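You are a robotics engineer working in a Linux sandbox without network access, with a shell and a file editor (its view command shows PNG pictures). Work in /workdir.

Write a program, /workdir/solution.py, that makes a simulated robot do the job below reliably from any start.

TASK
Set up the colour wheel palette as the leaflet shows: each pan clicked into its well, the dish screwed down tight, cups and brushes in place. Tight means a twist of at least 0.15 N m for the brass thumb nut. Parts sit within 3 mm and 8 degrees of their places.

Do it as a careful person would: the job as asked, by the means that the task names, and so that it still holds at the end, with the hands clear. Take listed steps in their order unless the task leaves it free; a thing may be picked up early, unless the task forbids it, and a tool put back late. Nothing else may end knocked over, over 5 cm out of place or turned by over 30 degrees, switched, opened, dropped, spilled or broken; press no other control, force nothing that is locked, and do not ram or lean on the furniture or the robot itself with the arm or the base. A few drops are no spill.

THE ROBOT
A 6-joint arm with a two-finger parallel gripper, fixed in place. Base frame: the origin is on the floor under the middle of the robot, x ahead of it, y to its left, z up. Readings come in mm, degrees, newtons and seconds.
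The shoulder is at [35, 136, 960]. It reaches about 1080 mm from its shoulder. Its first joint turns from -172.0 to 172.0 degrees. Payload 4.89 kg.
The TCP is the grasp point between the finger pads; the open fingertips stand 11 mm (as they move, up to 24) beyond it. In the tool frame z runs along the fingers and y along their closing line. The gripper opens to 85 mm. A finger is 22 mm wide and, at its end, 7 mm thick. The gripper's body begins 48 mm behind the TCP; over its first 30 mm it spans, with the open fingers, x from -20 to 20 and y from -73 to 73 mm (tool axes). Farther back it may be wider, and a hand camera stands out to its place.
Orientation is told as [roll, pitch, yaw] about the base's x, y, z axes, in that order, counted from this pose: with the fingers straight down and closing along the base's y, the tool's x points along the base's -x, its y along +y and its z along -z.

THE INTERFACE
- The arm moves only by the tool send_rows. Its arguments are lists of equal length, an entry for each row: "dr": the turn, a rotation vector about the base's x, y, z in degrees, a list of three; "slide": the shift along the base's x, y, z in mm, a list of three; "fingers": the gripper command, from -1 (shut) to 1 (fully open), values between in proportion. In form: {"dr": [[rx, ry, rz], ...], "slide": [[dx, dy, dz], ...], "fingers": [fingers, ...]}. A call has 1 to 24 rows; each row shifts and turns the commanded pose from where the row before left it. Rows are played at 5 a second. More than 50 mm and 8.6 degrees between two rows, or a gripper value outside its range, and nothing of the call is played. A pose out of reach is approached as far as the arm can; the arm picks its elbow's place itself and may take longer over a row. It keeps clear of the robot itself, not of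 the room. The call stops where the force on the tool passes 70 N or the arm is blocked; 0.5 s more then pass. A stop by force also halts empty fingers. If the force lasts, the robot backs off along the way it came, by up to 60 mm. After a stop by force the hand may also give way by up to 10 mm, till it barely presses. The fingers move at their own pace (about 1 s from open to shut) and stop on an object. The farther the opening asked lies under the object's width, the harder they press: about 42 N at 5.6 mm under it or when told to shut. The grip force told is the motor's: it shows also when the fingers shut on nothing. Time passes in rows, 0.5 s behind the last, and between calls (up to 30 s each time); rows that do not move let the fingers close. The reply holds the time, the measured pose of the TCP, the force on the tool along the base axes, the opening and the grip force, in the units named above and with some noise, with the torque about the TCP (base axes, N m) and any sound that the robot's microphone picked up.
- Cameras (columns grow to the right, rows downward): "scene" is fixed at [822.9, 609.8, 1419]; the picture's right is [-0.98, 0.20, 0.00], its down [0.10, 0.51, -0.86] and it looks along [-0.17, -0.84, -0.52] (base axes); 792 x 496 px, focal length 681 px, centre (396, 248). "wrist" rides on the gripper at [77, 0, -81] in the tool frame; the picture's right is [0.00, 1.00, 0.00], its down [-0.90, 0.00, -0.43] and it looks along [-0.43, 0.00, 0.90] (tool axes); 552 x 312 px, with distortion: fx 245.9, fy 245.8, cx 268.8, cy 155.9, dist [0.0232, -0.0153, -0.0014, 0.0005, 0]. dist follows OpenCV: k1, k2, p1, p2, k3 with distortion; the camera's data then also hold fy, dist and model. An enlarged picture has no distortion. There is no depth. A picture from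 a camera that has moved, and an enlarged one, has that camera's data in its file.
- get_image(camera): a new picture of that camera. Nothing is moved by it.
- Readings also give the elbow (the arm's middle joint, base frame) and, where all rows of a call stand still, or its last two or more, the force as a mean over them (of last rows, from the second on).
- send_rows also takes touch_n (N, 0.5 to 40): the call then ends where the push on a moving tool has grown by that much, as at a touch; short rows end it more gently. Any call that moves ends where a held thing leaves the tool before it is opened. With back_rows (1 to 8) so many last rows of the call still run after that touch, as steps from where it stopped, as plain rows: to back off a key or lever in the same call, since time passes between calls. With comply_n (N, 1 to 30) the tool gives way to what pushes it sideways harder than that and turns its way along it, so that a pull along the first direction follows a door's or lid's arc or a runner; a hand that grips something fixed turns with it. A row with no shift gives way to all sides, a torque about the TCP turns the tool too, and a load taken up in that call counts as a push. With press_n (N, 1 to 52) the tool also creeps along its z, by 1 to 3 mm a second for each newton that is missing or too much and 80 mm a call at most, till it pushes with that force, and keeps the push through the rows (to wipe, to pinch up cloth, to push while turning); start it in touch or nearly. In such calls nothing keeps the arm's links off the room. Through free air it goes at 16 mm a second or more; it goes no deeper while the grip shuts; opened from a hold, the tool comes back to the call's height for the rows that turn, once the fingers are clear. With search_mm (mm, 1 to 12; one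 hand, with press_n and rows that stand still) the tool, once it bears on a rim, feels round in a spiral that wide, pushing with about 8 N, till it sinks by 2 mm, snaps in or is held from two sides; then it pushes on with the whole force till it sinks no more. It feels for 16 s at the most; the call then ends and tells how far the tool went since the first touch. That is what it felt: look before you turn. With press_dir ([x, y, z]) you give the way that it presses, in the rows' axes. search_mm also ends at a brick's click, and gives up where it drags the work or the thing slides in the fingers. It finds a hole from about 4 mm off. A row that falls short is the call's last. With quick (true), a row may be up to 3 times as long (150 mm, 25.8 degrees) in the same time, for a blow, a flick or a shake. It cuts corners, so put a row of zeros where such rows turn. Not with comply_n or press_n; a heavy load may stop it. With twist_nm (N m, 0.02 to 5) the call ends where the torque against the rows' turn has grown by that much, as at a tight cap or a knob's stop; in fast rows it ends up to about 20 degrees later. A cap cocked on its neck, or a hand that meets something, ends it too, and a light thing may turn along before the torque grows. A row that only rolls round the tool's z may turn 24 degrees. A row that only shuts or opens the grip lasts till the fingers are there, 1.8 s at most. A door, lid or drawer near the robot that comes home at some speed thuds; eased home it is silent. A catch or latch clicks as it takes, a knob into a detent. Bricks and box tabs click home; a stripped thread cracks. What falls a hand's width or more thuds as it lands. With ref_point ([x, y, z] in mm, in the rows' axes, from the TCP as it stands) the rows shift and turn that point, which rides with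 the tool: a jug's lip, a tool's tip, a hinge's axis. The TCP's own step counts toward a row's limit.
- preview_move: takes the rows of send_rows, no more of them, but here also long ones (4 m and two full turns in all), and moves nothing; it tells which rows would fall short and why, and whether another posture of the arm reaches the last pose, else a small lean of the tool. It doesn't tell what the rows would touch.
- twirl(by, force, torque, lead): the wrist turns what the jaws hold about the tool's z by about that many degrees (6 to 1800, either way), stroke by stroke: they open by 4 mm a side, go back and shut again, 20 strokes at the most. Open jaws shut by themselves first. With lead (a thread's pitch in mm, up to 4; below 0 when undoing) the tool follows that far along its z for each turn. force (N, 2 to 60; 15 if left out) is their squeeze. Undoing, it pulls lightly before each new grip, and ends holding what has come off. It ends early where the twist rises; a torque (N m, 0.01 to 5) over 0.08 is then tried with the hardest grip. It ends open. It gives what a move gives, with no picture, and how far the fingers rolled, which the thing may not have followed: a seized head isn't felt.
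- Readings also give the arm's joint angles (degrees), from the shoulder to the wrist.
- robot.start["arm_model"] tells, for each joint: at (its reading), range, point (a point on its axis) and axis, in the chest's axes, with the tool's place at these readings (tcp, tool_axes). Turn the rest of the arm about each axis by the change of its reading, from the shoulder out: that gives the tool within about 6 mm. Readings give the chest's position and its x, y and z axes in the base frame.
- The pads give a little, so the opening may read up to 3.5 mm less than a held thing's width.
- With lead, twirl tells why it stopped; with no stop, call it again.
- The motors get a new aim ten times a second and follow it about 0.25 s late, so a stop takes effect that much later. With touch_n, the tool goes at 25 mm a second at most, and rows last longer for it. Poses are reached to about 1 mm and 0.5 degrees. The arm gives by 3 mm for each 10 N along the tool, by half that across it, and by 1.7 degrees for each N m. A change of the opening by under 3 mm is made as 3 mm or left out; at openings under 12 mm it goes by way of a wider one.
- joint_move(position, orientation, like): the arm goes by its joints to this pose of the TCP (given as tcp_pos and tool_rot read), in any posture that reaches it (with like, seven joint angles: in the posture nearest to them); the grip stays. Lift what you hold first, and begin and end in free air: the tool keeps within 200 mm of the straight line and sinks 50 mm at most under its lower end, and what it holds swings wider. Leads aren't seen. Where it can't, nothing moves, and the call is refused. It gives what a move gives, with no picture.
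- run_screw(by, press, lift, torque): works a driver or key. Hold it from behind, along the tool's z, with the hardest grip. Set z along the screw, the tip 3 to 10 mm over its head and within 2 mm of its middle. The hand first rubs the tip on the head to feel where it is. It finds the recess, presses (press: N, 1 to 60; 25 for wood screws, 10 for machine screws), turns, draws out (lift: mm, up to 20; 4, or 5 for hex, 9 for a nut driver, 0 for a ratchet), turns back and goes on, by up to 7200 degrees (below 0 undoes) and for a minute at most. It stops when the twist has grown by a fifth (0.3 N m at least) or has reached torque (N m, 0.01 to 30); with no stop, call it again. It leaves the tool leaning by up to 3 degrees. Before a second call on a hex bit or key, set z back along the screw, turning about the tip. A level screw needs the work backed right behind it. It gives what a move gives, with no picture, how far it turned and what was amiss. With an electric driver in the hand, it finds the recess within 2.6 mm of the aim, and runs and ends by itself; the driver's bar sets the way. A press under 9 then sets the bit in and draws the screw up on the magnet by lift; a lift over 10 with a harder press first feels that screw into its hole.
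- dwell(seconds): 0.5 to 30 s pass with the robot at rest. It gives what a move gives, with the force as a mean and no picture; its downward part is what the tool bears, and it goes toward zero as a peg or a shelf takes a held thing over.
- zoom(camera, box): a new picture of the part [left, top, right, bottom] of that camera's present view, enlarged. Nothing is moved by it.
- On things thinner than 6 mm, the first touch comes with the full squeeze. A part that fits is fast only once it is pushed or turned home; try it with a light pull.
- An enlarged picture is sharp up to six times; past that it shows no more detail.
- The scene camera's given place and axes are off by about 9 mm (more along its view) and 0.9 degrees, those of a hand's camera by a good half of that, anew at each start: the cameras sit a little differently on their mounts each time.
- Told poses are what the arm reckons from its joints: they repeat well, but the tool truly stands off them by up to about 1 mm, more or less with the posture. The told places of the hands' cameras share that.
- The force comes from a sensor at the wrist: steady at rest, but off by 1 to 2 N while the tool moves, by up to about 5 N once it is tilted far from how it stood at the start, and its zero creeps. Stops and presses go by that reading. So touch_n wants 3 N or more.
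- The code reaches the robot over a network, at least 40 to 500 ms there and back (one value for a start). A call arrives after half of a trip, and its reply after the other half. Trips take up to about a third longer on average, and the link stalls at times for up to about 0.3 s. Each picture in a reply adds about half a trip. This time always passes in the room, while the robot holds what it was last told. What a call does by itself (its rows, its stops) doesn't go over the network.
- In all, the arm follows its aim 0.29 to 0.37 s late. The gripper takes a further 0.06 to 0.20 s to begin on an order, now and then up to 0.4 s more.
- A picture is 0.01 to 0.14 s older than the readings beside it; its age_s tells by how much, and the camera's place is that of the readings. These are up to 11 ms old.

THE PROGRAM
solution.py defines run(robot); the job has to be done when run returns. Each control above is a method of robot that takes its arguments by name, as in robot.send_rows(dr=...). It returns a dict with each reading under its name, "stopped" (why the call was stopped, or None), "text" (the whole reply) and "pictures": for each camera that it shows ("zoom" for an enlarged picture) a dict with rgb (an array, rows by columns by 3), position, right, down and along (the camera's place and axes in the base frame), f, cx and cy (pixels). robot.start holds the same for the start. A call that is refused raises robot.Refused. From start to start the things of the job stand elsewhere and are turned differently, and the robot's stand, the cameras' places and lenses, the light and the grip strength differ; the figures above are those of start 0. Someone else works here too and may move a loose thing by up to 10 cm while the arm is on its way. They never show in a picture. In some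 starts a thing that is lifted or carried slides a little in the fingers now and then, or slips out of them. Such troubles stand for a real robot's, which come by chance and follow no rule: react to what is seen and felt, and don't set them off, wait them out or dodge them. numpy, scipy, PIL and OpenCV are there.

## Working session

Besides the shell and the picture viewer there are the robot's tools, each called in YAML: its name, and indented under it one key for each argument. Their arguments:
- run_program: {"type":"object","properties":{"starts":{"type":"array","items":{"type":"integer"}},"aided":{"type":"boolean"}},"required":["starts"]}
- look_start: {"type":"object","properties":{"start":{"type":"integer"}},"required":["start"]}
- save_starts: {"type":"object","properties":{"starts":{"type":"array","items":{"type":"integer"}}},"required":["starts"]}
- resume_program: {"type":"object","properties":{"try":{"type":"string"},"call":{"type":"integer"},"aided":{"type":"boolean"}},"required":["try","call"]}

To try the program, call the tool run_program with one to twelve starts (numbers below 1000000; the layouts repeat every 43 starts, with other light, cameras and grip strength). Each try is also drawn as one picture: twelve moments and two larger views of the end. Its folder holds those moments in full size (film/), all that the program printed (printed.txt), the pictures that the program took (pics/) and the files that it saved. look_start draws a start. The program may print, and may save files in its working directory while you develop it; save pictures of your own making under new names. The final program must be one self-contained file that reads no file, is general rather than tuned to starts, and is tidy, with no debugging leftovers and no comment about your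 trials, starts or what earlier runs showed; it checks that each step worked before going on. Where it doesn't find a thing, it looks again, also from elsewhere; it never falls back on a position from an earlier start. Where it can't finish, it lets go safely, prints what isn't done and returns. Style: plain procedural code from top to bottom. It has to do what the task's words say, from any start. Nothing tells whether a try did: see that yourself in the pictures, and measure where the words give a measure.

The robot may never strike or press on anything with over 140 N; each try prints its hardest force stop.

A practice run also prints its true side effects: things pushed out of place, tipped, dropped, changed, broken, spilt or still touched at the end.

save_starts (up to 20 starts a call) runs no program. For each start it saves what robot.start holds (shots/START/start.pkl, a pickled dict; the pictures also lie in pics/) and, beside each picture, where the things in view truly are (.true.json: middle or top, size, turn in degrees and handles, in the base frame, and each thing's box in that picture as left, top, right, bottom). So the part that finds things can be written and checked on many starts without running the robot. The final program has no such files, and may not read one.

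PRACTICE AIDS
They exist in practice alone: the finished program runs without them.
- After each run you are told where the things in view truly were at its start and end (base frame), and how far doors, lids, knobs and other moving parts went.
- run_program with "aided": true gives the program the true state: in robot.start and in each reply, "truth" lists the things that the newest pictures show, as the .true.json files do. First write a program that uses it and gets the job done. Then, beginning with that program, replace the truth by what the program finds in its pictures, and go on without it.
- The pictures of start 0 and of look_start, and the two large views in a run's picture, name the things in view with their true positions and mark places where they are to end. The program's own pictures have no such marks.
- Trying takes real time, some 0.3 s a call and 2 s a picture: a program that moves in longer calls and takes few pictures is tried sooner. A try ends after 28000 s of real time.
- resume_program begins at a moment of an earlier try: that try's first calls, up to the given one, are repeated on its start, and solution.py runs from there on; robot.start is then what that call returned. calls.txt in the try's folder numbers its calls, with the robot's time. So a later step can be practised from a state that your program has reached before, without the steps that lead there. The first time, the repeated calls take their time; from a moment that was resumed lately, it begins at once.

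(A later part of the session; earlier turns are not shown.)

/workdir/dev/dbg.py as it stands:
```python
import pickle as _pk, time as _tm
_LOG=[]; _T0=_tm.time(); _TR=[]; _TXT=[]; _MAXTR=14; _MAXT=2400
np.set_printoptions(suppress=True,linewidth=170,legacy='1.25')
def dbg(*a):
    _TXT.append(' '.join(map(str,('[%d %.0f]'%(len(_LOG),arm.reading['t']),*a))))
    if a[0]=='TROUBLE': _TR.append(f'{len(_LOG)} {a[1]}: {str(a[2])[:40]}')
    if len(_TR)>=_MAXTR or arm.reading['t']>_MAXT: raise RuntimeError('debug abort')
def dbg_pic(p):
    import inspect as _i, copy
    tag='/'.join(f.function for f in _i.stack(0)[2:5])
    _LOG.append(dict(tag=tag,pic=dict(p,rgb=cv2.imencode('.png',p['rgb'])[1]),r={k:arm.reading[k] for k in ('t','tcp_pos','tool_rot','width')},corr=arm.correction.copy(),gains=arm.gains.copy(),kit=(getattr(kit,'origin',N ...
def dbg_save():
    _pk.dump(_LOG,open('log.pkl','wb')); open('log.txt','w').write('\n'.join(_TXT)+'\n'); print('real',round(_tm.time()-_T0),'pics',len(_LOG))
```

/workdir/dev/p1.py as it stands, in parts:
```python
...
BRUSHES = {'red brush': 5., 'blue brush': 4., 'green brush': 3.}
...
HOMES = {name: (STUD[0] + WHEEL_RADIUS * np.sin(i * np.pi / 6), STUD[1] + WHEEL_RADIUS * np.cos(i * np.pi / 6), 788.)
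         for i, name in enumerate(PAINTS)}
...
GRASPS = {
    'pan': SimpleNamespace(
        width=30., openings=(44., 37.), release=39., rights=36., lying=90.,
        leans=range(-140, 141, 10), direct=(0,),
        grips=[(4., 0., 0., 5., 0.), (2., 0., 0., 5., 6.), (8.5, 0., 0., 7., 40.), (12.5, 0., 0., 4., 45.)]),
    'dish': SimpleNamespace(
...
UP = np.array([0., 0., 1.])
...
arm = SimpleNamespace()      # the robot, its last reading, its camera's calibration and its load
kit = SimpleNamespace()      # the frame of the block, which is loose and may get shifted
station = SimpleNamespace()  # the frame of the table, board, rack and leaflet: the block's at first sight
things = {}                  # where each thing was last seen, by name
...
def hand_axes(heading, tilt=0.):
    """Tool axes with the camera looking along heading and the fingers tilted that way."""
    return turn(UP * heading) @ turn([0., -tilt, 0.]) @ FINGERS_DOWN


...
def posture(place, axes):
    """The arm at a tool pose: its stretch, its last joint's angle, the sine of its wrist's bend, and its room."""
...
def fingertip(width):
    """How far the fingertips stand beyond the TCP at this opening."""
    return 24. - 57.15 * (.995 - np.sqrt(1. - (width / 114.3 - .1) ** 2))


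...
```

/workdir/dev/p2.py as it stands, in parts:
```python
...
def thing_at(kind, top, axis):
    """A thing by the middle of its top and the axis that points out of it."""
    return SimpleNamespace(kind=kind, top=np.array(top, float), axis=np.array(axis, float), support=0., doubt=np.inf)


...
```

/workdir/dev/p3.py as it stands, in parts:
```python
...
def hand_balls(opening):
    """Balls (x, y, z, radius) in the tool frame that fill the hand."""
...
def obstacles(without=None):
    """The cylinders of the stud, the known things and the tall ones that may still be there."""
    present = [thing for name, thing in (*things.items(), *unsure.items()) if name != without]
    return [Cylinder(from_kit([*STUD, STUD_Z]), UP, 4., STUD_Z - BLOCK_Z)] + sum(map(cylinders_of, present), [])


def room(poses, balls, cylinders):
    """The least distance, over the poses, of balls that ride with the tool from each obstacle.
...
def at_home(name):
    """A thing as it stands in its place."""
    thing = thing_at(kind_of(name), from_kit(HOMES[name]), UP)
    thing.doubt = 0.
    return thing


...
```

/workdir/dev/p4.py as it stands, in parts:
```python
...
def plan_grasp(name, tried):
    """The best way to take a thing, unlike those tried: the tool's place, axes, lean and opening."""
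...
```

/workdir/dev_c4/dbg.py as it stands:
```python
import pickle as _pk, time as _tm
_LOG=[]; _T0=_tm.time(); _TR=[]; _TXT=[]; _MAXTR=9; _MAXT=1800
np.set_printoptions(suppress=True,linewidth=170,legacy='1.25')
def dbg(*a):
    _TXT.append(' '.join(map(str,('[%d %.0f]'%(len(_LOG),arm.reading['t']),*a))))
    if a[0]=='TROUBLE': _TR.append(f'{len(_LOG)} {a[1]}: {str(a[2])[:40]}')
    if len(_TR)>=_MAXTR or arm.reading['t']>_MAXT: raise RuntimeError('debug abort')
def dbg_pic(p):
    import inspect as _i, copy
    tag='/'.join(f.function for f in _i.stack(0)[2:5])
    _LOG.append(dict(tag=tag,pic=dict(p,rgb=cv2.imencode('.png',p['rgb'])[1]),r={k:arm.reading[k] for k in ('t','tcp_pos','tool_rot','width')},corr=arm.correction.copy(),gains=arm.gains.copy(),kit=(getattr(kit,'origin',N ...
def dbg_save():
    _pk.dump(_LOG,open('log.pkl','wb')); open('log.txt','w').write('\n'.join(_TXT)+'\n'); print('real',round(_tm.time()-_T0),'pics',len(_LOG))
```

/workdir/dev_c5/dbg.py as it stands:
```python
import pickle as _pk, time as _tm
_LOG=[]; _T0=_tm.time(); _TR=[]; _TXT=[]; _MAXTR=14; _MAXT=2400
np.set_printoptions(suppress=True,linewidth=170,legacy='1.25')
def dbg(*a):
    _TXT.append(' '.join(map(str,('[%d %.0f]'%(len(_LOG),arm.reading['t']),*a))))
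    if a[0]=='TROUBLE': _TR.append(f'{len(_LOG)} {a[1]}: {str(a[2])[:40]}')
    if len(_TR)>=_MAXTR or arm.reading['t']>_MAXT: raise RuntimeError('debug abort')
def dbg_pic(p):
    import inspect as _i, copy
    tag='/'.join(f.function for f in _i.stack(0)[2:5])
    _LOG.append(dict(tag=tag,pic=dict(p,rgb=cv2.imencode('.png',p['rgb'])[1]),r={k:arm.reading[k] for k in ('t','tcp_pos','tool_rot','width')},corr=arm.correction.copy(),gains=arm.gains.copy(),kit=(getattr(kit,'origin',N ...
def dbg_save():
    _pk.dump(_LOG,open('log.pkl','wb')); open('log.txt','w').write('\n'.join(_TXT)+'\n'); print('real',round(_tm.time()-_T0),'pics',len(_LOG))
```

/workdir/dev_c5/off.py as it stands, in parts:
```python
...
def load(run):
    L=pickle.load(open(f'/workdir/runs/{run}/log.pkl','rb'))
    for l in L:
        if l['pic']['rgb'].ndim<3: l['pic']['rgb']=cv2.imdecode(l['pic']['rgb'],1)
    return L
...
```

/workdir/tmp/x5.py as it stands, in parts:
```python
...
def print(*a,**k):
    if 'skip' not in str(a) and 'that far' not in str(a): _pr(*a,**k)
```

```bash
cd /workdir && sed -n 1330,1732p solution.py
```

```text
def take_as_load(name):
    """Note how a thing sits between the shut fingers, which have centred it."""
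    thing, (place, axes) = things.pop(name), hand_pose()
    top, axis = (thing.top - place) @ axes, thing.axis @ axes
    top[1] = np.sign(top[1]) * (SHAPES['dish'].radius - arm.reading['width'] / 2) if name == 'dish' else 0.
    arm.load, arm.load_name = thing_at(thing.kind, top, unit(axis * [1., 0., 1.])), name


def grip(name, tried):
    """Shut the fingers on a thing, and tell the hand's lean from its axis."""
    thing = things[name]
    place, axes, lean, arm.opening = plan_grasp(name, tried)
    tried.append((place, axes))
    travel(place - 30. * axes[:, 2], axes, rest=2)
    view, arm.tare = close_up(thing), arm.reading['ft_force'][2]
    frontal = shows_ring(thing) and (name == 'dish' or unit(view.place - thing.top) @ thing.axis > .6)
    still = fit_thing([view], thing, shifts_across(view), (3., 1.5), top_edges if frontal else silhouette_edges)
    if still.support < .45 * thing.support or np.linalg.norm(still.top - thing.top) > (2. if lean == 0 else 3.5):
        raise Trouble('it has moved')
    if move(place, axes, 5., touch_n=6.) and np.linalg.norm(hand_pose()[0] - place) > 2.5:
        raise Trouble('the fingers met something')
    settle(place, axes, .9)
    set_opening(0.)
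    take_as_load(name)
    check_hold()
    return lean


def pick(name, tried):
    """Lift a thing, and tell whether it is held so that it can go straight to its place."""
    lean = grip(name, tried)
    shift(6. * UP, 4., rest=3)
    if arm.tare - arm.reading['ft_force'][2] > HEAVY:
        shift(-6. * UP, 4., rest=1)
        release()
        raise Trouble('it is stuck to something')
    shift(20. * UP, 8.)
    check_hold()
    return lean in GRASPS[arm.load.kind].direct


def brush_slide(view, brush, closing):
    """How far a held brush has slid between the pads, by where its handle begins and ends in a picture."""
    shape, steps = SHAPES[brush.kind], np.arange(-14., 14.01, .125)
    hue = view.image @ np.float32(HUES[brush.kind])
    facing = unit(np.cross(np.cross(brush.axis, view.place - brush.top), brush.axis))
    ways, offsets = [closing], [0.]
    for (depth, radius), outward in zip(shape.parts[0][::2], (brush.axis, -brush.axis)):
        end = brush.top - depth * brush.axis + radius * facing
        way = unit(np.cross(closing, end - view.place))
        way *= np.sign(way @ outward)
        points = end + steps[:, None] * way + np.linspace(-.3, .3, 5)[:, None, None] * shape.radius * closing
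        profile = gaussian_filter1d(sample(hue, project(view, points)).mean(0), 4.)
        at, height = peaks(np.nan_to_num(-np.gradient(profile)[None, 12:]) * (profile[:-12] > 0.), steps[12:])
        if height[0] < .1:
            raise Trouble('it sits badly in the fingers')
        ways.append(way)
        offsets.append(at[0])
    return np.linalg.solve(ways, offsets)


def measure_load():
    """See whether the load has slid or tipped in the fingers, and note how it sits now."""
    check_hold()
    load, (place, axes) = load_pose(), hand_pose()
    view = close_up(load)
    if load.kind in BRUSHES:
        found = thing_at(load.kind, load.top + brush_slide(view, load, axes[:, 1]), load.axis)
    else:
        lever = load.top - place - axes[:, 2] * (fingertip(arm.reading['width']) - 5.)
        hinges = {'dish': [np.cross(axes[:, 1], load.axis)], 'nut': axes.T[:2]}.get(load.kind, [])
        moves = np.array([np.eye(6)[2]] + [np.r_[np.radians(np.cross(hinge, lever)), hinge] for hinge in hinges])
        fits = [fit_thing([view], thing_at(load.kind, load.top - drop * UP, load.axis), moves, (2., 1.))
                for drop in (0., 3.5, 7., -3.5)]
        found = max(fits, key=lambda fit: fit.support)
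    tipped = angle_between(found.axis, load.axis)
    if load.kind not in BRUSHES and found.support < .25:
        raise Trouble('it sits badly in the fingers')
    if np.linalg.norm(found.top - load.top) > (3. if load.kind == 'dish' else 1.5) or tipped > 4.:
        arm.load = thing_at(load.kind, (found.top - place) @ axes, found.axis @ axes)
    if load.kind == 'nut' and tipped > 4.:
        raise Trouble('it has tipped in the fingers')


def pose_for(top, axes, axis=UP):
    """The tool pose, nearest to these axes, that has the load's top at a point and its axis as given."""
    axes = swing(axes @ arm.load.axis, axis) @ axes
    return top - axes @ arm.load.top, axes


def plan_release(choices):
    """The best of the tool poses (cost, place, axes) at which the load could be let go."""
    balls, cylinders = hand_balls(GRASPS[arm.load.kind].release), obstacles()

    def hindrance(place, axes):
        poses = [(place + way, axes) for d in (0., 12., 25., 45.) for way in (d * UP, -d * axes[:, 2])]
        if not all(reachable(*pose) for pose in (poses[0], poses[-2], poses[-1])):
            return np.inf
        apart = room(poses, balls, cylinders)
        apart[:3] += 1.
        return crowding(apart)

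    plan = cheapest(choices, hindrance)
    if plan is None:
        raise Trouble('the hand has no room to put it down')
    return plan


def poses_at(top, axis=UP):
    """The tool poses (cost, place, axes) that bring the load's top to a point and its axis to a direction."""
    axes = pose_for(top, hand_pose()[1], axis)[1]
    turned = [turn(axis * angle) @ axes for angle in range(0, 360, 10)]
    return [(effort(a) + 25. * abs(a[2, 1]) + 10. * a[2, 2], top - a @ arm.load.top, a) for a in turned]


def release():
    """Open the fingers and back away; the load is noted where it is."""
    thing = load_pose()
    set_opening(GRASPS[thing.kind].release)
    things[arm.load_name] = thing
    arm.load = arm.load_name = None
    shift(-40. * hand_pose()[1][:, 2], 12.)


def free_spots(away_from):
    """Places (cost, point) on a flat surface where the load can rest and be taken from above."""
    radius, here, spots = SHAPES[arm.load.kind].radius, load_pose().top, []
    ball, cylinders = np.array([[0., 0., 5., radius]]), obstacles()
    for x in np.arange(-340., 350., 20.):
        for y in np.arange(-320., 130., 20.):
            inside = box_distance(np.array([x, y]), BOARD)
            floor = from_kit([x, y, BOARD_Z if inside < 0. else TABLE_Z], station)
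            stretch = posture(floor + 90. * UP, hand_axes(bearing(floor - arm.shoulder))).stretch
            spare = room([(floor, np.eye(3))], ball, cylinders)[2:].min()
            if (abs(inside) > radius + 14. and 330. < stretch < ARM_REACH - 20. and spare > 12.
                    and (away_from is None or gap(floor, away_from) > 130.)):
                spots.append((gap(floor, here) / 30. + max(60. - spare, 0.) / 3 + max(stretch - 650., 0.) / 20., floor))
    return spots


def resting_place(away_from):
    """A tool pose for putting the load down: so that it ends upright if the hand can do that, or else lying."""
    name, grasp = arm.load_name, GRASPS[arm.load.kind]
    if name in BRUSHES:
        notch, along = from_kit([NOTCHES[name], NOTCH_Y, NOTCH_Z + BRUSHES[name]], station), level(station.yaw + 90.)
        return plan_release([(cost + abs(slide) / 2, place + slide * along, axes)
                             for cost, place, axes in poses_at(notch, along) for slide in (0., 10., 20., -10., -20.)])
    points, hand, pitches = skin(arm.load)[:, :3], hand_balls(grasp.release), []
    for pitch in range(-50, 51, 5):
        axes = hand_axes(0., pitch)
        tilt, lowest = angle_between(axes @ arm.load.axis, UP), (points @ axes[2]).min()
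        cost = tilt if tilt <= grasp.rights else 100. + abs(tilt - grasp.lying)
        pitches.append((cost + 100. * max(lowest + 2. - (hand[:, :3] @ axes[2] - hand[:, 3]).min(), 0.), pitch, lowest))
    _, pitch, lowest = min(pitches)
    middle, choices, spots = middle_of(arm.load), [], free_spots(away_from)
    for heading in range(0, 360, 15):
        axes = hand_axes(heading, pitch)
        cost, offset = effort(axes), np.r_[axes[:2] @ middle, lowest]
        next_wrist = WRIST_TO_TCP * unit(axes @ arm.load.axis + UP)
        choices += [(cost + more + max(abs(gap(floor + next_wrist, arm.shoulder) - 520.) - 100., 0.) / 15.,
                     floor - offset, axes) for more, floor in spots]
    return plan_release(choices)


def set_aside(away_from=None):
    """Put the load down on a free spot, or a brush into its notch, to be taken anew."""
    place, axes = resting_place(away_from)
    if arm.load.kind not in BRUSHES:
        travel(place + 65. * UP, axes, rest=2)
        note(snap())
        place, axes = resting_place(away_from)
    travel(place + 14. * UP, axes, rest=1)
    shift(-24. * UP, 2., touch_n=4.)
    check_hold()
    release()


def lower(top, axes, sink, force):
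    """Lower the load from just over its place till it bears; tell how far above its seat that is."""
    measure_load()
    start = pose_for(top + (sink + 2.5) * UP, axes)
    move(*start, 10.)
    settle(*start)
    arm.clicked = False
    shift(-(sink + 14.) * UP, 2., touch_n=force)
    check_hold()
    return load_pose().top[2] - top[2]


def press(**options):
    """Push the load down where it is, and ease off."""
    send(np.zeros((3, 3)), np.zeros((3, 3)), press_dir=[0., 0., -1.], **options)
    shift(np.clip(.3 * arm.reading['ft_force'][2] - .5, 0., 14.) * UP, 4., rest=1)
    check_hold()


def click_in(top, axes, sink):
    """Press the held pan into its well till it clicks, feeling for the well if the pan stays on its edge."""
    if lower(top, axes, sink, 5.) < sink / 2 and not arm.clicked:
        press(press_n=24.)
    if not arm.clicked:
        press(press_n=24., search_mm=3.)
    if not arm.clicked:
        press(press_n=40.)
    if not arm.clicked and not shift(12. * UP, 1.5, touch_n=4.):
        raise Trouble('it doesn\'t click in')


def feel_in(top, axes, sink):
    """Set the load into its place. Where it lands on the edge, feel for the hole or try a little aside."""
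    kind = arm.load.kind
    ahead = unit(np.cross(axes[:, 1], UP))
    for a, b in ((0, 0), (1, 0), (-1, 0), (0, 1), (0, -1), (2, 0), (-2, 0)):
        nudge = (a * ahead + b * np.cross(UP, ahead)) * (2.5 if kind in BRUSHES else 1.5)
        left = lower(top + nudge, axes, sink, 7. if kind in BRUSHES else 4.)
        if kind == 'nut' and left > sink / 2:
            press(press_n=8., search_mm=3.)
            left = load_pose().top[2] - top[2]
        if -10. < left < sink / 2:
            return
        shift((sink + 9. - left) * UP, 8., rest=1)
        if left < 0.:
            break
    raise Trouble('it doesn\'t go in')


def bring_home(name):
    """Carry the load to its place and set it in."""
    kind, top = arm.load.kind, from_kit(HOMES[name])
    sink = {'pan': 6., 'cup': 6., 'dish': STUD_Z - BLOCK_Z, 'nut': 4.3}.get(kind, HOLDER_Z - BLOCK_Z)
    if kind == 'nut':
        top[2] = STUD_Z + SHAPES['nut'].height - sink
    axes = plan_release(poses_at(top))[1]
    travel(*pose_for(top + (sink + 14.) * UP, axes), rest=1)
    (click_in if kind == 'pan' else feel_in)(top, axes, sink)


def tighten(back_first=False):
    """Run the held nut down the stud till the twist rises, and tell whether it did."""
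    if back_first:
        arm.reading = arm.robot.twirl(by=-720., force=30., lead=-PITCH)
    place, axes = hand_pose()
    thread = max(load_pose().top[2] - HOMES['nut'][2] - .5, 0.)
    for turns in range(2, 14, 2):
        arm.reading = arm.robot.twirl(by=720., force=20., torque=TIGHT, lead=PITCH)
        arm.opening = arm.reading['width']
        if 'torque asked for' in (arm.reading['stopped'] or ''):
            return True
        now = hand_pose()[1]
        move(place - min(turns * PITCH, thread) * UP, swing(now[:, 2], axes[:, 2]) @ now, 3., rest=1)
    return False


def fallen(name):
    """A thing as it is first looked for when it has left the fingers: right under where it was."""
    top, shape = things[name].top, SHAPES[kind_of(name)]
    if name in HOMES and gap(top, from_kit(HOMES[name])) < 6.:
        return at_home(name)
    axis, height = (level(station.yaw + 90.), shape.radius) if name in BRUSHES else (UP, shape.height)
    return thing_at(kind_of(name), [*top[:2], floor_under(top) + height], axis)


def let_go():
    """After trouble: put down what is still held, or open the empty fingers, and back away."""
    name = arm.load_name
    if name is None:
        if hand_pose()[0][2] < CLEAR_Z + 30.:
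            shift(-30. * hand_pose()[1][:, 2], 12.)
        return
    try:
        check_hold()
        set_aside()
    except SETBACKS:
        if set_opening(0.) > GRASPS[arm.load.kind].width / 2:
            shift(-150. * UP, 5., touch_n=4.)
        release()
        things[name] = fallen(name)


def misfit(name):
    """How far a thing's top is from its place; endless if the thing isn't seated upright."""
    thing, home = things[name], from_kit(HOMES[name])
    seated = abs(thing.top[2] - home[2]) < (6. if name in BRUSHES else 2.5) and angle_between(thing.axis, UP) < 7.5
    return gap(thing.top, home) if seated else np.inf


def clear_the_way(name):
    """Move the nearest loose thing that the hand can take away from a thing that is hemmed in, if there is one."""
    here = things[name].top
    near = [n for n in things if n != name and n not in done and n not in BRUSHES and gap(things[n].top, here) < 110.]
    for other in sorted(near, key=lambda n: gap(things[n].top, here) - SHAPES[things[n].kind].radius):
        try:
            before, found = things[other], measure(other)
            if not found:
                del things[other]
                return True
            found.doubt, things[other] = 0., found
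            if gap(found.top, before.top) < 15.:
                pick(other, [])
                set_aside(here)
            return True
        except SETBACKS:
            let_go()
    return False


def straighten(name):
    """Set a brush upright that leans in its hole."""
    brush, home = things[name], from_kit(HOMES[name])
    brush.axis = unit(np.r_[(brush.top - home)[:2], SHAPES[name].height])
    grip(name, [])
    upright = pose_for(np.r_[home[:2], brush.top[2]], hand_pose()[1])
    move(*upright, 1., rest=1)
    settle(*upright, .4)
    release()


def put_in_place(name):
    """Bring a thing to its place and see that it is there. Tell why that failed, if it did."""
    tried, fastened, why = [], name not in PAINTS and name != 'nut', 'it did not stay in its place'
    done.discard(name)
    for _ in range(9):
        try:
            thing = inspect(name)
            if kit.touched and misfit(name) > 2.:
                find_block()
            kit.touched = False
            if name in BRUSHES and 2.6 < misfit(name) < 11.:
                why = 'it leans in its hole'
                straighten(name)
            elif fastened and misfit(name) < 2.8:
                if name in PAINTS:
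                    kit.origin = kit.origin + .5 * (thing.top - from_kit(HOMES[name])) * [1., 1., 0.]
                done.add(name)
                return None
            elif name == 'nut' and gap(thing.top, from_kit(HOMES[name])) < 4. and thing.axis[2] > .98:
                why = 'it does not run down tight'
                grip(name, [])
                kit.touched, fastened = True, tighten(back_first=fastened)
                release()
            elif pick(name, tried):
                kit.touched, fastened = True, False
                bring_home(name)
                fastened = tighten() if name == 'nut' else True
                release()
            else:
                set_aside(thing.top if thing.axis[2] < .5 else None)
                tried.clear()
        except SETBACKS as trouble:
            why = str(trouble)
            let_go()
            if name not in things or isinstance(trouble, Hemmed) and not clear_the_way(name):
                break
    return why


def survey():
    """Find the station in the scene picture, and then the block and the loose things with the wrist camera."""
    scene = camera_of(arm.robot.start['pictures']['scene'])
    tint = np.clip(warmth(cv2.GaussianBlur(scene.image, (0, 0), 1.)), -.3, 1.3)
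    _, kit.origin, kit.yaw = match_plan(scene, tint, 758., (0., 0.), 1500., 6., range(-180, 180, 3), station_plan)
    vars(station).update(vars(kit))
    place, axes = hand_pose()
    move(np.r_[place[:2], 920.], axes)
    views = find_block(calibrate=True)
    vars(station).update(vars(kit))
    for view in views:
        note(view)
    for _ in scan():
        if all([is_known(name) for name in HOMES]):
            break


def run(robot):
    """Find everything, then set in the pans, the dish with its nut, the cups and the brushes, in that order."""
    arm.robot, arm.reading = robot, robot.start
    arm.shoulder = np.array(robot.start['chest position']) + robot.start['arm_model']['point'][0]
    arm.offset, arm.correction, arm.gains = np.zeros(3), np.zeros(6), np.ones(3)
    arm.opening, arm.load, arm.load_name, arm.clicked = 85., None, None, False
    kit.touched = False
    things.clear()
    unsure.clear()
    done.clear()

    reasons = dict.fromkeys(HOMES, 'the work did not get that far')
    try:
        survey()
        for stage in (PAINTS, ('dish', 'nut'), CUPS, BRUSHES):
            for name in 2 * list(stage):
                if name not in done and (name != 'nut' or 'dish' in done):
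                    reasons[name] = put_in_place(name)
            find_block()
        for name in (*CUPS, *BRUSHES):
            if name in done:
                reasons[name] = put_in_place(name)
        look_from(0., -200., 1040.)
    except (*SETBACKS, robot.Refused) as trouble:
        print(f'The work was broken off: {trouble}.')
        let_go()
    for name in HOMES:
        if name not in done:
            print(f'The {name} is not in place: {reasons[name]}.')
```

```bash
cd /workdir && ls runs/029_start34 runs/029_start34/film && ls runs/029_start34/pics | wc -l && ls runs/029_start34/pics | tail -8 && tail -30 runs/029_start34/calls.txt | cut -c1-200; ls dev tmp | head -100; cat build.sh final.sh
```

```text
runs/029_start34:
calls.txt
film
film.png
pics
printed.txt
solution.py

runs/029_start34/film:
00_0s.png
01_49s.png
02_74s.png
03_111s.png
04_158s.png
05_199s.png
06_285s.png
07_354s.png
08_487s.png
09_751s.png
10_835s.png
11_957s.png
506
657_zoom.json
657_zoom.png
659_zoom.json
659_zoom.png
660_zoom.json
660_zoom.png
662_zoom.json
662_zoom.png
582 922.9 s zoom
583 925.9 s send_rows
584 925.9 s zoom
585 931.7 s send_rows
586 933.0 s send_rows
587 933.1 s zoom
588 933.5 s zoom
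589 933.6 s zoom
590 933.8 s zoom
591 933.9 s zoom
592 934.1 s zoom
593 936.1 s send_rows
594 936.1 s zoom
595 936.9 s zoom
596 939.5 s send_rows
597 939.6 s zoom
598 940.1 s zoom
599 943.0 s send_rows
600 943.1 s zoom
601 944.6 s send_rows
602 944.7 s zoom
603 945.0 s zoom
604 948.0 s send_rows
605 948.1 s zoom
606 949.5 s send_rows
607 949.6 s zoom
608 950.0 s zoom
609 953.0 s send_rows
610 953.1 s zoom
611 956.6 s send_rows
dev:
base0.py
dbg.py
e0.py
e1.py
e2.py
e3.py
e4.py
ed.py
main.py
off.py
only.py
p1.py
p2.py
p3.py
p4.py
v0.py

tmp:
a.png
b.png
b1.py
b2.py
b3.py
b4.py
c.png
cal.pkl
cal7.npy
chk.py
det.pkl
e.py
g.py
g2.py
idx
lay.py
lg.sh
lint.py
m0.png
m1.png
m2.png
ml.py
mo.py
mont.py
n1.py
n2.py
n3.py
t1.py
t10.py
t11.py
t12.py
t13.py
t14.py
t15.py
t16.py
t17.py
t18.py
t2.py
t20.py
t21.py
t22.py
t23.py
t3.py
t4.py
t5.py
t6.py
t7.py
t8.py
t9.py
v6.py
v7.py
v8.py
vl.py
w.py
x.py
x2.py
x3.py
x4.py
x5.py
cd /workdir; cat dev/p[0-9].py dev/dbg.py dev/main.py $@ > solution.py; python3 -m pyflakes solution.py 2>/dev/null | grep -v redefinition; python3 -c "import ast;ast.parse(open('solution.py').read())"
cd /workdir; cat dev/p[0-9].py | grep -v '#dbg$' > solution.py; python3 tmp/lint.py; awk 'length>120{print FILENAME": "NR": "length}' solution.py; python3 -m pycodestyle --max-line-length=120 solution.py 2>/dev/null | head; grep -n -i "dbg\|debug" solution.py; wc -l solution.py
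```

look_start:
  start: 34

```text
t: 0.0
tcp_pos: [556.1, 69.1, 1044.2]
tool_rot: [-0.1, 0.1, 0.1]
ft_force: [0.0, 0.0, 0.0]
wrist_torque: [0.0, 0.0, 0.0]
width: 85.1
grasp_force: 0.2
joint angles: [-7.6, 0.5, 0.0, 104.1, 104.5, 90.1, -7.6]
elbow: [64.0, 6.0, 1385.1]
chest position: [0.0, 0.0, 960.0]
chest axes: [[1.0, 0.0004, 0.0], [-0.0004, 1.0, 0.0], [0.0, 0.0, 1.0]]
pictures: runs/030_start34/pics/000_scene.png, runs/030_start34/pics/000_wrist.png
```

View /workdir/runs/030_start34/pics/000_wrist.png

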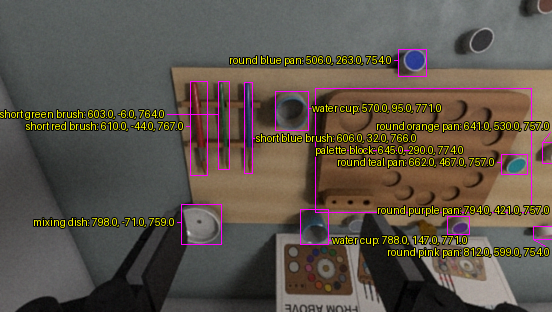

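View /workdir/runs/029_start34/film/09_751s.png

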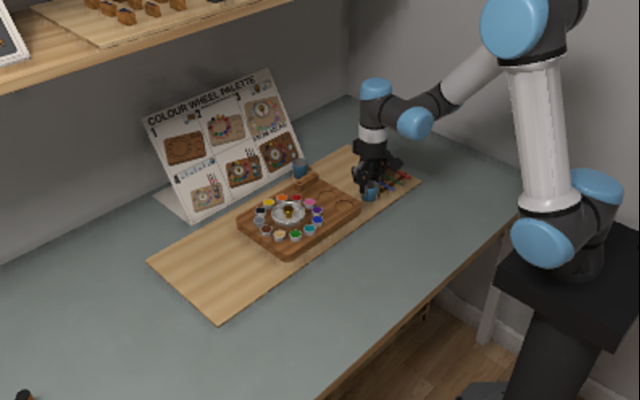

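```bash
cd /workdir && cat dev/dbg.py dev/main.py dev/off.py; cat tmp/vl.py tmp/lg.sh; grep -n "#dbg" dev/p*.py | cut -c1-170; awk '$2>700' runs/029_start34/calls.txt | awk '{printf "%s:%s:%s ", $1,$2,substr($4,1,1)}'
```

```text
import pickle as _pk, time as _tm
_LOG=[]; _T0=_tm.time(); _TR=[]; _TXT=[]; _MAXTR=14; _MAXT=2400
np.set_printoptions(suppress=True,linewidth=170,legacy='1.25')
def dbg(*a):
    _TXT.append(' '.join(map(str,('[%d %.0f]'%(len(_LOG),arm.reading['t']),*a))))
    if a[0]=='TROUBLE': _TR.append(f'{len(_LOG)} {a[1]}: {str(a[2])[:40]}')
    if len(_TR)>=_MAXTR or arm.reading['t']>_MAXT: raise RuntimeError('debug abort')
def dbg_pic(p):
    import inspect as _i, copy
    tag='/'.join(f.function for f in _i.stack(0)[2:5])
    _LOG.append(dict(tag=tag,pic=dict(p,rgb=cv2.imencode('.png',p['rgb'])[1]),r={k:arm.reading[k] for k in ('t','tcp_pos','tool_rot','width')},corr=arm.correction.copy(),gains=arm.gains.copy(),kit=(getattr(kit,'origin',None),getattr(kit,'yaw',None)),station=dict(vars(station)),things=copy.deepcopy(things),load=copy.deepcopy(arm.load),offset=arm.offset.copy(),shoulder=arm.shoulder))
def dbg_save():
    _pk.dump(_LOG,open('log.pkl','wb')); open('log.txt','w').write('\n'.join(_TXT)+'\n'); print('real',round(_tm.time()-_T0),'pics',len(_LOG))
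_run = run
def run(robot):
    import traceback, itertools
    try: _run(robot)
    except Exception as e: print('debug abort') if 'debug abort' in str(e) else traceback.print_exc(file=__import__('sys').stdout)
    g=[list(v) for _,v in itertools.groupby(_TR,key=lambda s:s.split(' ',1)[1])]
    dbg_save(); print('SUMMARY done', len(done), '; '.join(v[0].replace('it is not in the fingers','lost')+(f' x{len(v)}' if len(v)>1 else '') for v in g))
import sys,pickle,glob
src=''.join(open(f).read() for f in sorted(glob.glob('/workdir/dev/p[0-9].py')))
exec(compile(src,'sol','exec'))
def dbg(*a): print(*a)
def dbg_pic(p): pass
np.set_printoptions(suppress=True,linewidth=170,precision=3)
def load(run):
    L=pickle.load(open(f'/workdir/runs/{run}/log.pkl','rb'))
    for l in L:
        if l['pic']['rgb'].ndim<3: l['pic']['rgb']=cv2.imdecode(l['pic']['rgb'],1)
    return L
def setup(l,start=0):
    arm.correction=l['corr'].copy(); kit.origin,kit.yaw=l['kit']; arm.shoulder=np.array([60,0,960.]); arm.offset=np.zeros(3); arm.reading=l['r']
    arm.robot=SimpleNamespace(start=pickle.load(open('/workdir/shots/0/start.pkl','rb')))
def bgr(c,sc=1):
    i=np.clip(c.image if hasattr(c,'image') else c,0,255).astype(np.uint8)[:,:,::-1].copy()
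    return cv2.resize(i,None,fx=sc,fy=sc,interpolation=cv2.INTER_CUBIC if sc>1 else cv2.INTER_AREA) if sc!=1 else i
def dots(i,px,col=(0,255,0),sc=1,r=1):
    for u,v in np.reshape(px,(-1,2)):
        if np.isfinite(u+v) and abs(u)+abs(v)<1e5: cv2.circle(i,(int(((u+.5)*sc-.5)*16),int(((v+.5)*sc-.5)*16)),int(r*16),col,-1,cv2.LINE_AA,4)
def text(i,s,p=(3,14),col=(0,255,255)): cv2.putText(i,str(s),(int(p[0]),int(p[1])),0,.45,col,1)
def mont(ims,cols,out='/workdir/tmp/a.png'):
    h=max(i.shape[0] for i in ims);w=max(i.shape[1] for i in ims)
    M=np.zeros(((len(ims)+cols-1)//cols*h,cols*w,3),np.uint8)
    for k,i in enumerate(ims): M[k//cols*h:k//cols*h+i.shape[0],k%cols*w:k%cols*w+i.shape[1]]=i
    cv2.imwrite(out,M)
def cam(l,corr=None):
    c=camera_of(l['pic']); c.image*=l.get('gains',getattr(arm,'gains',1)); return corrected(c,l['corr'] if corr is None else corr)
def truth(s):
    import json
    d=json.load(open(f'/workdir/shots/{s}/pics/000_scene.true.json')); return d if isinstance(d,list) else d['things']
def overlay(i,v,t,sc=1,col=(0,255,0)):
    sh=SHAPES[t.kind]; sp=spokes_of(t.axis,36)
    rings=[(0,sh.edge)] if sh.edge else [r for p in sh.parts for r in p]
    for d,r in rings: dots(i,project(v,t.top-d*t.axis+sp*r),col,sc,.8)
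import sys
exec(open('/workdir/dev/off.py').read())
# usage: vl.py run cols scale idx...   (idx: a:b or n or tag)
L=load(sys.argv[1]); cols=int(sys.argv[2]); sc=float(sys.argv[3]); idx=[]
for a in sys.argv[4:]:
    if ':' in a: idx+=list(range(len(L)))[slice(*[int(v) if v else None for v in a.split(':')])]
    elif a.lstrip('-').isdigit(): idx.append(int(a)%len(L))
    else: idx+=[k for k,l in enumerate(L) if a in l['tag']]
ims=[]
for k in idx:
    i=bgr(L[k]['pic']['rgb'],sc); text(i,f"{k} {L[k]['tag']}"); ims.append(i)
mont(ims,cols); print(len(L),idx)
# usage: lg.sh run from to  (picture index range), compact
sed 's/np.float64//g' runs/$1/log.txt | awk -v a=$2 -v b=$3 '{k=substr($1,2)+0; if(k>=a && k<=b) print}' | grep -v -E "settle|standing|match|force on the tool changed|  fits" | sed -E 's/ +/ /g' | cut -c1-${4:-130}
dev/p1.py:260:        if 'heard' in arm.reading['text']: dbg([l for l in arm.reading['text'].split('\n') if 'heard' in l])  #dbg
dev/p1.py:262:            dbg('STOP', arm.reading['stopped'][:70], arm.reading['tcp_pos'])  #dbg
dev/p1.py:305:        dbg('    settle', (place - now).round(1), turn_of(axes @ now_axes.T).round(1))  #dbg
dev/p1.py:381:    dbg_pic(picture)  #dbg
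dev/p1.py:498:    dbg('block', state.round(2), 'inl', close.sum(), len(close))  #dbg
dev/p1.py:510:    dbg('match', score, origin, yaw)  #dbg
dev/p3.py:104:    arm.spare = most, pull  #dbg
dev/p3.py:123:    if arm.spare[0] < 9. or arm.spare[1]: dbg('travel room', np.round(arm.spare, 1))  #dbg
dev/p3.py:165:            if old is None or gap(old.top, thing.top) > 20.: dbg('note', name, to_kit(thing.top).round(), round(thing.support, 2), old and to_kit(old.top).r
dev/p3.py:310:    dbg('  standing', round(thing.support, 2), round(upright.support, 2), 'dz', round(upright.top[2] - floor - shape.height, 1), 'tilt', round(angle_between
dev/p3.py:333:    dbg('  two', [round(f.support, 2) for f in fits])  #dbg
dev/p3.py:352:    dbg('  ends', round(ring.support, 2), (ring.top - thing.top).round(1), name_of(view, ring, .4))  #dbg
dev/p3.py:403:            dbg('toppled?', [to_kit(g.top).round() for g in guesses])  #dbg
dev/p3.py:419:            dbg('inspect', name, to_kit(thing.top).round(1), 'tilt', round(angle_between(thing.axis, UP)), 'sup', round(thing.support, 2))  #dbg
dev/p3.py:421:        dbg('not there', name)  #dbg
dev/p4.py:47:        dbg('LOST', arm.load_name, arm.reading['width'])  #dbg
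dev/p4.py:70:    dbg('pick', name, 'lean', lean, 'tilt', round(angle_between(axes[:, 2], -UP)), 'at', to_kit(place).round(), 'open', arm.opening, 'depth', round((thing.to
dev/p4.py:75:    dbg('  still', (still.top - thing.top).round(1), round(still.support, 2))  #dbg
dev/p4.py:91:    dbg('  weight', round(arm.tare - arm.reading['ft_force'][2], 1))  #dbg
dev/p4.py:114:        dbg('    end', at.round(1), height.round(2))  #dbg
dev/p4.py:136:        dbg('    fits', [(round((f.top - load.top)[2], 1), round(f.support, 2)) for f in fits])  #dbg
dev/p4.py:138:    dbg('  slide', (found.top - load.top).round(1), round(tipped, 1), round(found.support, 2))  #dbg
dev/p4.py:234:    dbg('aside', arm.load_name, to_kit(place).round(), 'tilt', round(angle_between(axes[:, 2], -UP)))  #dbg
dev/p4.py:250:    dbg('  lower', arm.load_name, (load_pose().top - top).round(1), arm.clicked, arm.reading['ft_force'])  #dbg
dev/p4.py:257:    dbg('  press', options, to_kit(load_pose().top).round(1), arm.clicked, arm.reading['ft_force'])  #dbg
dev/p4.py:312:        dbg('twirl', arm.reading['fingers rolled'], arm.reading['stopped'], arm.reading['tcp_pos'], arm.reading['wrist_torque'])  #dbg
dev/p4.py:369:            dbg('TROUBLE', other, 'clearing')  #dbg
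dev/p4.py:382:    dbg('  straight', (load_pose().top - home).round(1), arm.reading['ft_force'])  #dbg
dev/p4.py:403:                dbg('DONE', name, round(misfit(name), 1))  #dbg
dev/p4.py:419:            dbg('TROUBLE', name, trouble)  #dbg
442:712.6:t 443:713.7:s 444:727.0:t 445:728.0:s 446:729.4:s 447:730.8:s 448:730.9:z 449:731.8:z 450:733.8:s 451:733.9:z 452:739.8:s 453:739.8:z 454:740.2:z 455:740.3:z 456:740.5:z 457:740.6:z 458:740.7:z 459:743.0:s 460:743.1:z 461:743.5:z 462:745.3:s 463:745.4:z 464:747.5:s 465:749.6:s 466:751.3:s 467:752.6:s 468:755.0:s 469:755.0:z 470:756.2:s 471:758.3:s 472:759.6:s 473:761.0:s 474:762.4:s 475:762.5:z 476:763.4:z 477:765.4:s 478:765.5:z 479:765.9:z 480:770.2:s 481:770.3:z 482:774.5:s 483:774.5:z 484:774.9:z 485:777.3:s 486:777.4:z 487:782.0:s 488:782.1:z 489:782.6:z 490:784.9:s 491:784.9:z 492:789.3:s 493:789.4:z 494:789.8:z 495:792.0:s 496:792.1:z 497:798.7:s 498:798.8:z 499:799.1:z 500:799.3:z 501:799.4:z 502:799.6:z 503:799.7:z 504:802.7:s 505:802.8:z 506:803.1:z 507:807.0:s 508:807.1:z 509:811.6:s 510:811.7:z 511:813.7:s 512:815.2:s 513:816.9:s 514:818.2:s 515:821.9:s 516:822.0:z 517:823.1:s 518:827.3:s 519:828.4:s 520:829.9:s 521:831.3:s 522:831.4:z 523:831.9:z 524:834.9:s 525:835.0:z 526:838.7:s 527:838.8:z 528:839.2:z 529:842.9:s 530:843.0:z 531:847.5:s 532:847.6:z 533:849.5:s 534:851.0:s 535:852.7:s 536:854.0:s 537:859.9:s 538:860.8:s 539:860.9:z 540:862.0:s 541:863.1:s 542:864.2:s 543:865.9:s 544:867.2:s 545:867.3:z 546:868.3:s 547:869.4:s 548:871.3:s 549:872.5:s 550:872.6:z 551:873.7:s 552:874.8:s 553:878.7:s 554:880.2:s 555:881.7:s 556:883.2:s 557:883.3:z 558:883.6:z 559:886.5:s 560:886.6:z 561:890.3:s 562:890.4:z 563:890.7:z 564:894.5:s 565:894.6:z 566:899.1:s 567:899.1:z 568:901.1:s 569:902.6:s 570:904.3:s 571:905.6:s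 572:910.8:s 573:910.8:z 574:912.0:s 575:913.1:s 576:914.2:s 577:918.0:s 578:919.0:s 579:920.5:s 580:922.5:s 581:922.6:z 582:922.9:z 583:925.9:s 584:925.9:z 585:931.7:s 586:933.0:s 587:933.1:z 588:933.5:z 589:933.6:z 590:933.8:z 591:933.9:z 592:934.1:z 593:936.1:s 594:936.1:z 595:936.9:z 596:939.5:s 597:939.6:z 598:940.1:z 599:943.0:s 600:943.1:z 601:944.6:s 602:944.7:z 603:945.0:z 604:948.0:s 605:948.1:z 606:949.5:s 607:949.6:z 608:950.0:z 609:953.0:s 610:953.1:z 611:956.6:s 
```

```bash
cd /workdir && cp -r dev dev_c7 && cat > tmp/h1.py <<'E'
exec(open('/workdir/dev/off.py').read())
import collections
arm.robot=SimpleNamespace(start=pickle.load(open('/workdir/shots/0/start.pkl','rb')))
print(arm.robot.start['arm_model']['point'][0], arm.robot.start['chest position'])
arm.shoulder=np.array([0,0,960.])+arm.robot.start['arm_model']['point'][0]; print(arm.shoulder)
arm.offset=np.zeros(3); arm.load=None
kit.origin,kit.yaw=np.array([645,287.,0]),-90.; station.origin,station.yaw=np.array([645,290.,0]),-90.
arm.reading=dict(tcp_pos=[680,140,900],tool_rot=[0,0,0],width=57.)
for n in HOMES:
    if n not in BRUSHES and n!='front cup': things[n]=at_home(n)
things['front cup']=thing_at('cup',[789,145,794],UP)
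try: print(plan_grasp('front cup',[]))
except Exception as e: print('EXC',e)
name='front cup'; thing=things[name]; grasp=GRASPS['cup']; cyl=obstacles(name); tip=fingertip(46)
for lean in (0,10,-10,20,-20,30):
  for heading in range(0,360,30):
    axes=hand_axes(heading,lean)
    place=thing.top-14*UP-axes@[0,0,tip-6]; hover=place-30*axes[:,2]
    poses=[(p,axes) for p in (place,(place+hover)/2,hover,hover+20*UP,hover+45*UP)]
    po=[posture(*p) for p in (poses[0],poses[-1],(place+65*UP,axes))]
    ap=room(poses,hand_balls(61),cyl)
    print(lean,heading,'stretch',[round(p.stretch) for p in po],'roll',round(po[0].roll),'room',[round(p.room) for p in po],'min',ap.min().round(1),ap.argmin())
E
python3 tmp/h1.py
```

```text
[60.0, 0.0, 0.0] [-0.1, -0.2, 959.9]
[ 60.   0. 960.]
(array([789.   , 145.   , 795.609]), array([[-1.,  0.,  0.],
       [ 0.,  1.,  0.],
       [ 0.,  0., -1.]]), 0, 61.0)
0 0 stretch [636, 649, 647] roll 1 room [165, 97, 107] min 28.0 1
0 30 stretch [636, 649, 647] roll -29 room [165, 97, 107] min 13.7 2
0 60 stretch [636, 649, 647] roll -59 room [165, 97, 107] min 4.0 2
0 90 stretch [636, 649, 647] roll -89 room [165, 97, 107] min 4.5 2
0 120 stretch [636, 649, 647] roll -119 room [165, 97, 107] min 10.1 2
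0 150 stretch [636, 649, 647] roll -149 room [165, 97, 107] min 27.1 2
0 180 stretch [636, 649, 647] roll -179 room [165, 97, 107] min 27.0 7
0 210 stretch [636, 649, 647] roll 151 room [165, 97, 107] min 13.7 2
0 240 stretch [636, 649, 647] roll 121 room [165, 97, 107] min 4.0 2
0 270 stretch [636, 649, 647] roll 91 room [165, 97, 107] min 4.5 2
0 300 stretch [636, 649, 647] roll 61 room [165, 97, 107] min 10.1 2
0 330 stretch [636, 649, 647] roll 31 room [165, 97, 107] min 27.1 2
10 0 stretch [591, 597, 600] roll 1 room [176, 102, 111] min 26.1 1
10 30 stretch [592, 599, 602] roll -31 room [176, 102, 111] min 14.3 2
10 60 stretch [606, 615, 616] roll -62 room [176, 102, 111] min 4.4 2
10 90 stretch [628, 640, 639] roll -93 room [170, 102, 111] min 4.6 2
10 120 stretch [653, 668, 664] roll -123 room [155, 90, 101] min 9.9 2
10 150 stretch [673, 691, 685] roll -151 room [144, 79, 92] min 14.3 7
10 180 stretch [683, 702, 695] roll -179 room [140, 75, 88] min 3.3 7
10 210 stretch [681, 700, 693] roll 153 room [142, 79, 92] min 13.6 2
10 240 stretch [668, 684, 679] roll 124 room [150, 90, 101] min 4.3 2
10 270 stretch [646, 660, 656] roll 94 room [163, 102, 111] min 4.5 2
10 300 stretch [622, 632, 632] roll 64 room [176, 102, 111] min 10.4 2
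10 330 stretch [601, 610, 611] roll 32 room [176, 102, 111] min 26.1 1
-10 0 stretch [683, 702, 695] roll 1 room [140, 75, 88] min 26.1 1
-10 30 stretch [681, 700, 693] roll -27 room [142, 79, 92] min 13.6 2
-10 60 stretch [668, 684, 679] roll -56 room [150, 90, 101] min 4.3 2
-10 90 stretch [646, 660, 656] roll -86 room [163, 102, 111] min 4.5 2
-10 120 stretch [622, 632, 632] roll -116 room [176, 102, 111] min 10.4 2
-10 150 stretch [601, 610, 611] roll -148 room [176, 102, 111] min 26.1 1
-10 180 stretch [591, 597, 600] roll -179 room [176, 102, 111] min 26.1 1
-10 210 stretch [592, 599, 602] roll 149 room [176, 102, 111] min 14.3 2
-10 240 stretch [606, 615, 616] roll 118 room [176, 102, 111] min 4.4 2
-10 270 stretch [628, 640, 639] roll 87 room [170, 102, 111] min 4.6 2
-10 300 stretch [653, 668, 664] roll 57 room [155, 90, 101] min 9.9 2
-10 330 stretch [673, 691, 685] roll 29 room [144, 79, 92] min 26.1 1
20 0 stretch [550, 548, 557] roll 1 room [192, 123, 128] min 23.0 25
20 30 stretch [552, 552, 560] roll -31 room [190, 119, 126] min 14.6 2
20 60 stretch [578, 583, 587] roll -64 room [185, 115, 123] min 4.9 2
20 90 stretch [622, 634, 633] roll -96 room [174, 115, 123] min 4.8 2
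20 120 stretch [672, 689, 683] roll -127 room [142, 89, 100] min 10.5 2
20 150 stretch [711, 733, 723] roll -154 room [110, 67, 81] min -7.0 7
20 180 stretch [731, 755, 743] roll -179 room [98, 59, 74] min -19.6 7
20 210 stretch [727, 750, 738] roll 155 room [110, 67, 81] min -7.0 7
20 240 stretch [700, 720, 711] roll 128 room [142, 89, 98] min 5.5 2
20 270 stretch [657, 672, 667] roll 98 room [166, 113, 122] min 4.2 2
20 300 stretch [610, 618, 619] roll 66 room [188, 115, 123] min 10.2 2
20 330 stretch [571, 573, 579] roll 33 room [190, 119, 126] min 21.4 25
-20 0 stretch [731, 755, 743] roll 1 room [98, 59, 74] min 11.7 7
-20 30 stretch [727, 750, 738] roll -25 room [110, 67, 81] min 14.0 2
-20 60 stretch [700, 720, 711] roll -52 room [142, 89, 98] min 5.5 2
-20 90 stretch [657, 672, 667] roll -82 room [166, 113, 122] min 4.2 2
-20 120 stretch [610, 618, 619] roll -114 room [188, 115, 123] min 10.2 2
-20 150 stretch [571, 573, 579] roll -147 room [190, 119, 126] min 24.4 1
-20 180 stretch [550, 548, 557] roll -179 room [192, 123, 128] min 24.4 1
-20 210 stretch [552, 552, 560] roll 149 room [190, 119, 126] min 14.6 2
-20 240 stretch [578, 583, 587] roll 116 room [185, 115, 123] min 4.9 2
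-20 270 stretch [622, 634, 633] roll 84 room [174, 115, 123] min 4.8 2
-20 300 stretch [672, 689, 683] roll 53 room [142, 89, 100] min 10.5 2
-20 330 stretch [711, 733, 723] roll 26 room [110, 67, 81] min 21.5 7
30 0 stretch [516, 505, 519] roll 1 room [220, 159, 158] min 3.7 25
30 30 stretch [518, 508, 522] roll -31 room [195, 151, 152] min 12.6 2
30 60 stretch [554, 554, 561] roll -66 room [156, 138, 143] min 5.4 2
30 90 stretch [619, 630, 628] roll -101 room [140, 128, 140] min 4.9 2
30 120 stretch [693, 711, 703] roll -131 room [122, 96, 105] min 11.6 2
30 150 stretch [750, 774, 761] roll -157 room [74, 61, 74] min -27.1 7
30 180 stretch [779, 805, 789] roll -179 room [57, 42, 57] min -41.0 7
30 210 stretch [772, 798, 783] roll 158 room [74, 61, 74] min -27.1 7
30 240 stretch [733, 755, 743] roll 133 room [122, 91, 96] min 7.1 2
30 270 stretch [670, 685, 678] roll 102 room [174, 125, 130] min 4.1 2
30 300 stretch [602, 607, 608] roll 67 room [208, 138, 143] min 8.9 2
30 330 stretch [547, 542, 551] roll 33 room [215, 151, 152] min 1.2 25
```

```bash
cd /workdir && ls runs/029_start34/pics | grep png | tail -62 | tr '\n' ' '; cat runs/029_start34/pics/662_zoom.json
```

```text
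524_zoom.png 526_zoom.png 527_zoom.png 529_zoom.png 531_zoom.png 532_zoom.png 534_zoom.png 536_zoom.png 537_zoom.png 539_zoom.png 541_zoom.png 542_zoom.png 545_zoom.png 547_zoom.png 548_zoom.png 549_zoom.png 550_zoom.png 551_zoom.png 552_zoom.png 554_zoom.png 555_zoom.png 557_zoom.png 559_zoom.png 565_zoom.png 571_zoom.png 572_zoom.png 575_zoom.png 577_zoom.png 578_zoom.png 580_zoom.png 582_zoom.png 589_zoom.png 595_zoom.png 600_zoom.png 608_zoom.png 609_zoom.png 611_zoom.png 613_zoom.png 614_zoom.png 616_zoom.png 618_zoom.png 624_zoom.png 632_zoom.png 633_zoom.png 635_zoom.png 639_zoom.png 640_zoom.png 641_zoom.png 642_zoom.png 643_zoom.png 644_zoom.png 646_zoom.png 647_zoom.png 649_zoom.png 650_zoom.png 652_zoom.png 654_zoom.png 655_zoom.png 657_zoom.png 659_zoom.png 660_zoom.png 662_zoom.png {"position": [564.0, 38.4, 911.6], "right": [-0.6426, 0.7662, -0.0024], "down": [0.188, 0.1606, 0.9689], "along": [0.7428, 0.6222, -0.2472], "f": 394.2, "cx": 268.8, "cy": 209.9, "age_s": 0.038}
```

```bash
cd /workdir && cat > tmp/vp.py <<'E'
import sys,glob,cv2,numpy as np,os
# vp.py run cols scale from to
run,cols,sc,a,b=sys.argv[1],int(sys.argv[2]),float(sys.argv[3]),int(sys.argv[4]),int(sys.argv[5])
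fs=[f for f in glob.glob(f'/workdir/runs/{run}/pics/*.png') if a<=int(os.path.basename(f).split('_')[0])<=b]
fs.sort(key=lambda f:int(os.path.basename(f).split('_')[0]))
ims=[]
for f in fs:
    i=cv2.imread(f); i=cv2.resize(i,None,fx=sc,fy=sc,interpolation=cv2.INTER_AREA); cv2.putText(i,os.path.basename(f).split('_')[0],(3,14),0,.5,(0,255,255),1); ims.append(i)
h=max(i.shape[0] for i in ims);w=max(i.shape[1] for i in ims)
M=np.zeros(((len(ims)+cols-1)//cols*h,cols*w,3),np.uint8)
for k,i in enumerate(ims): M[k//cols*h:k//cols*h+i.shape[0],k%cols*w:k%cols*w+i.shape[1]]=i
cv2.imwrite('/workdir/tmp/a.png',M); print(M.shape,len(ims))
E
python3 tmp/vp.py 029_start34 5 .4 508 552
```

```text
(630, 1105, 3) 23
```

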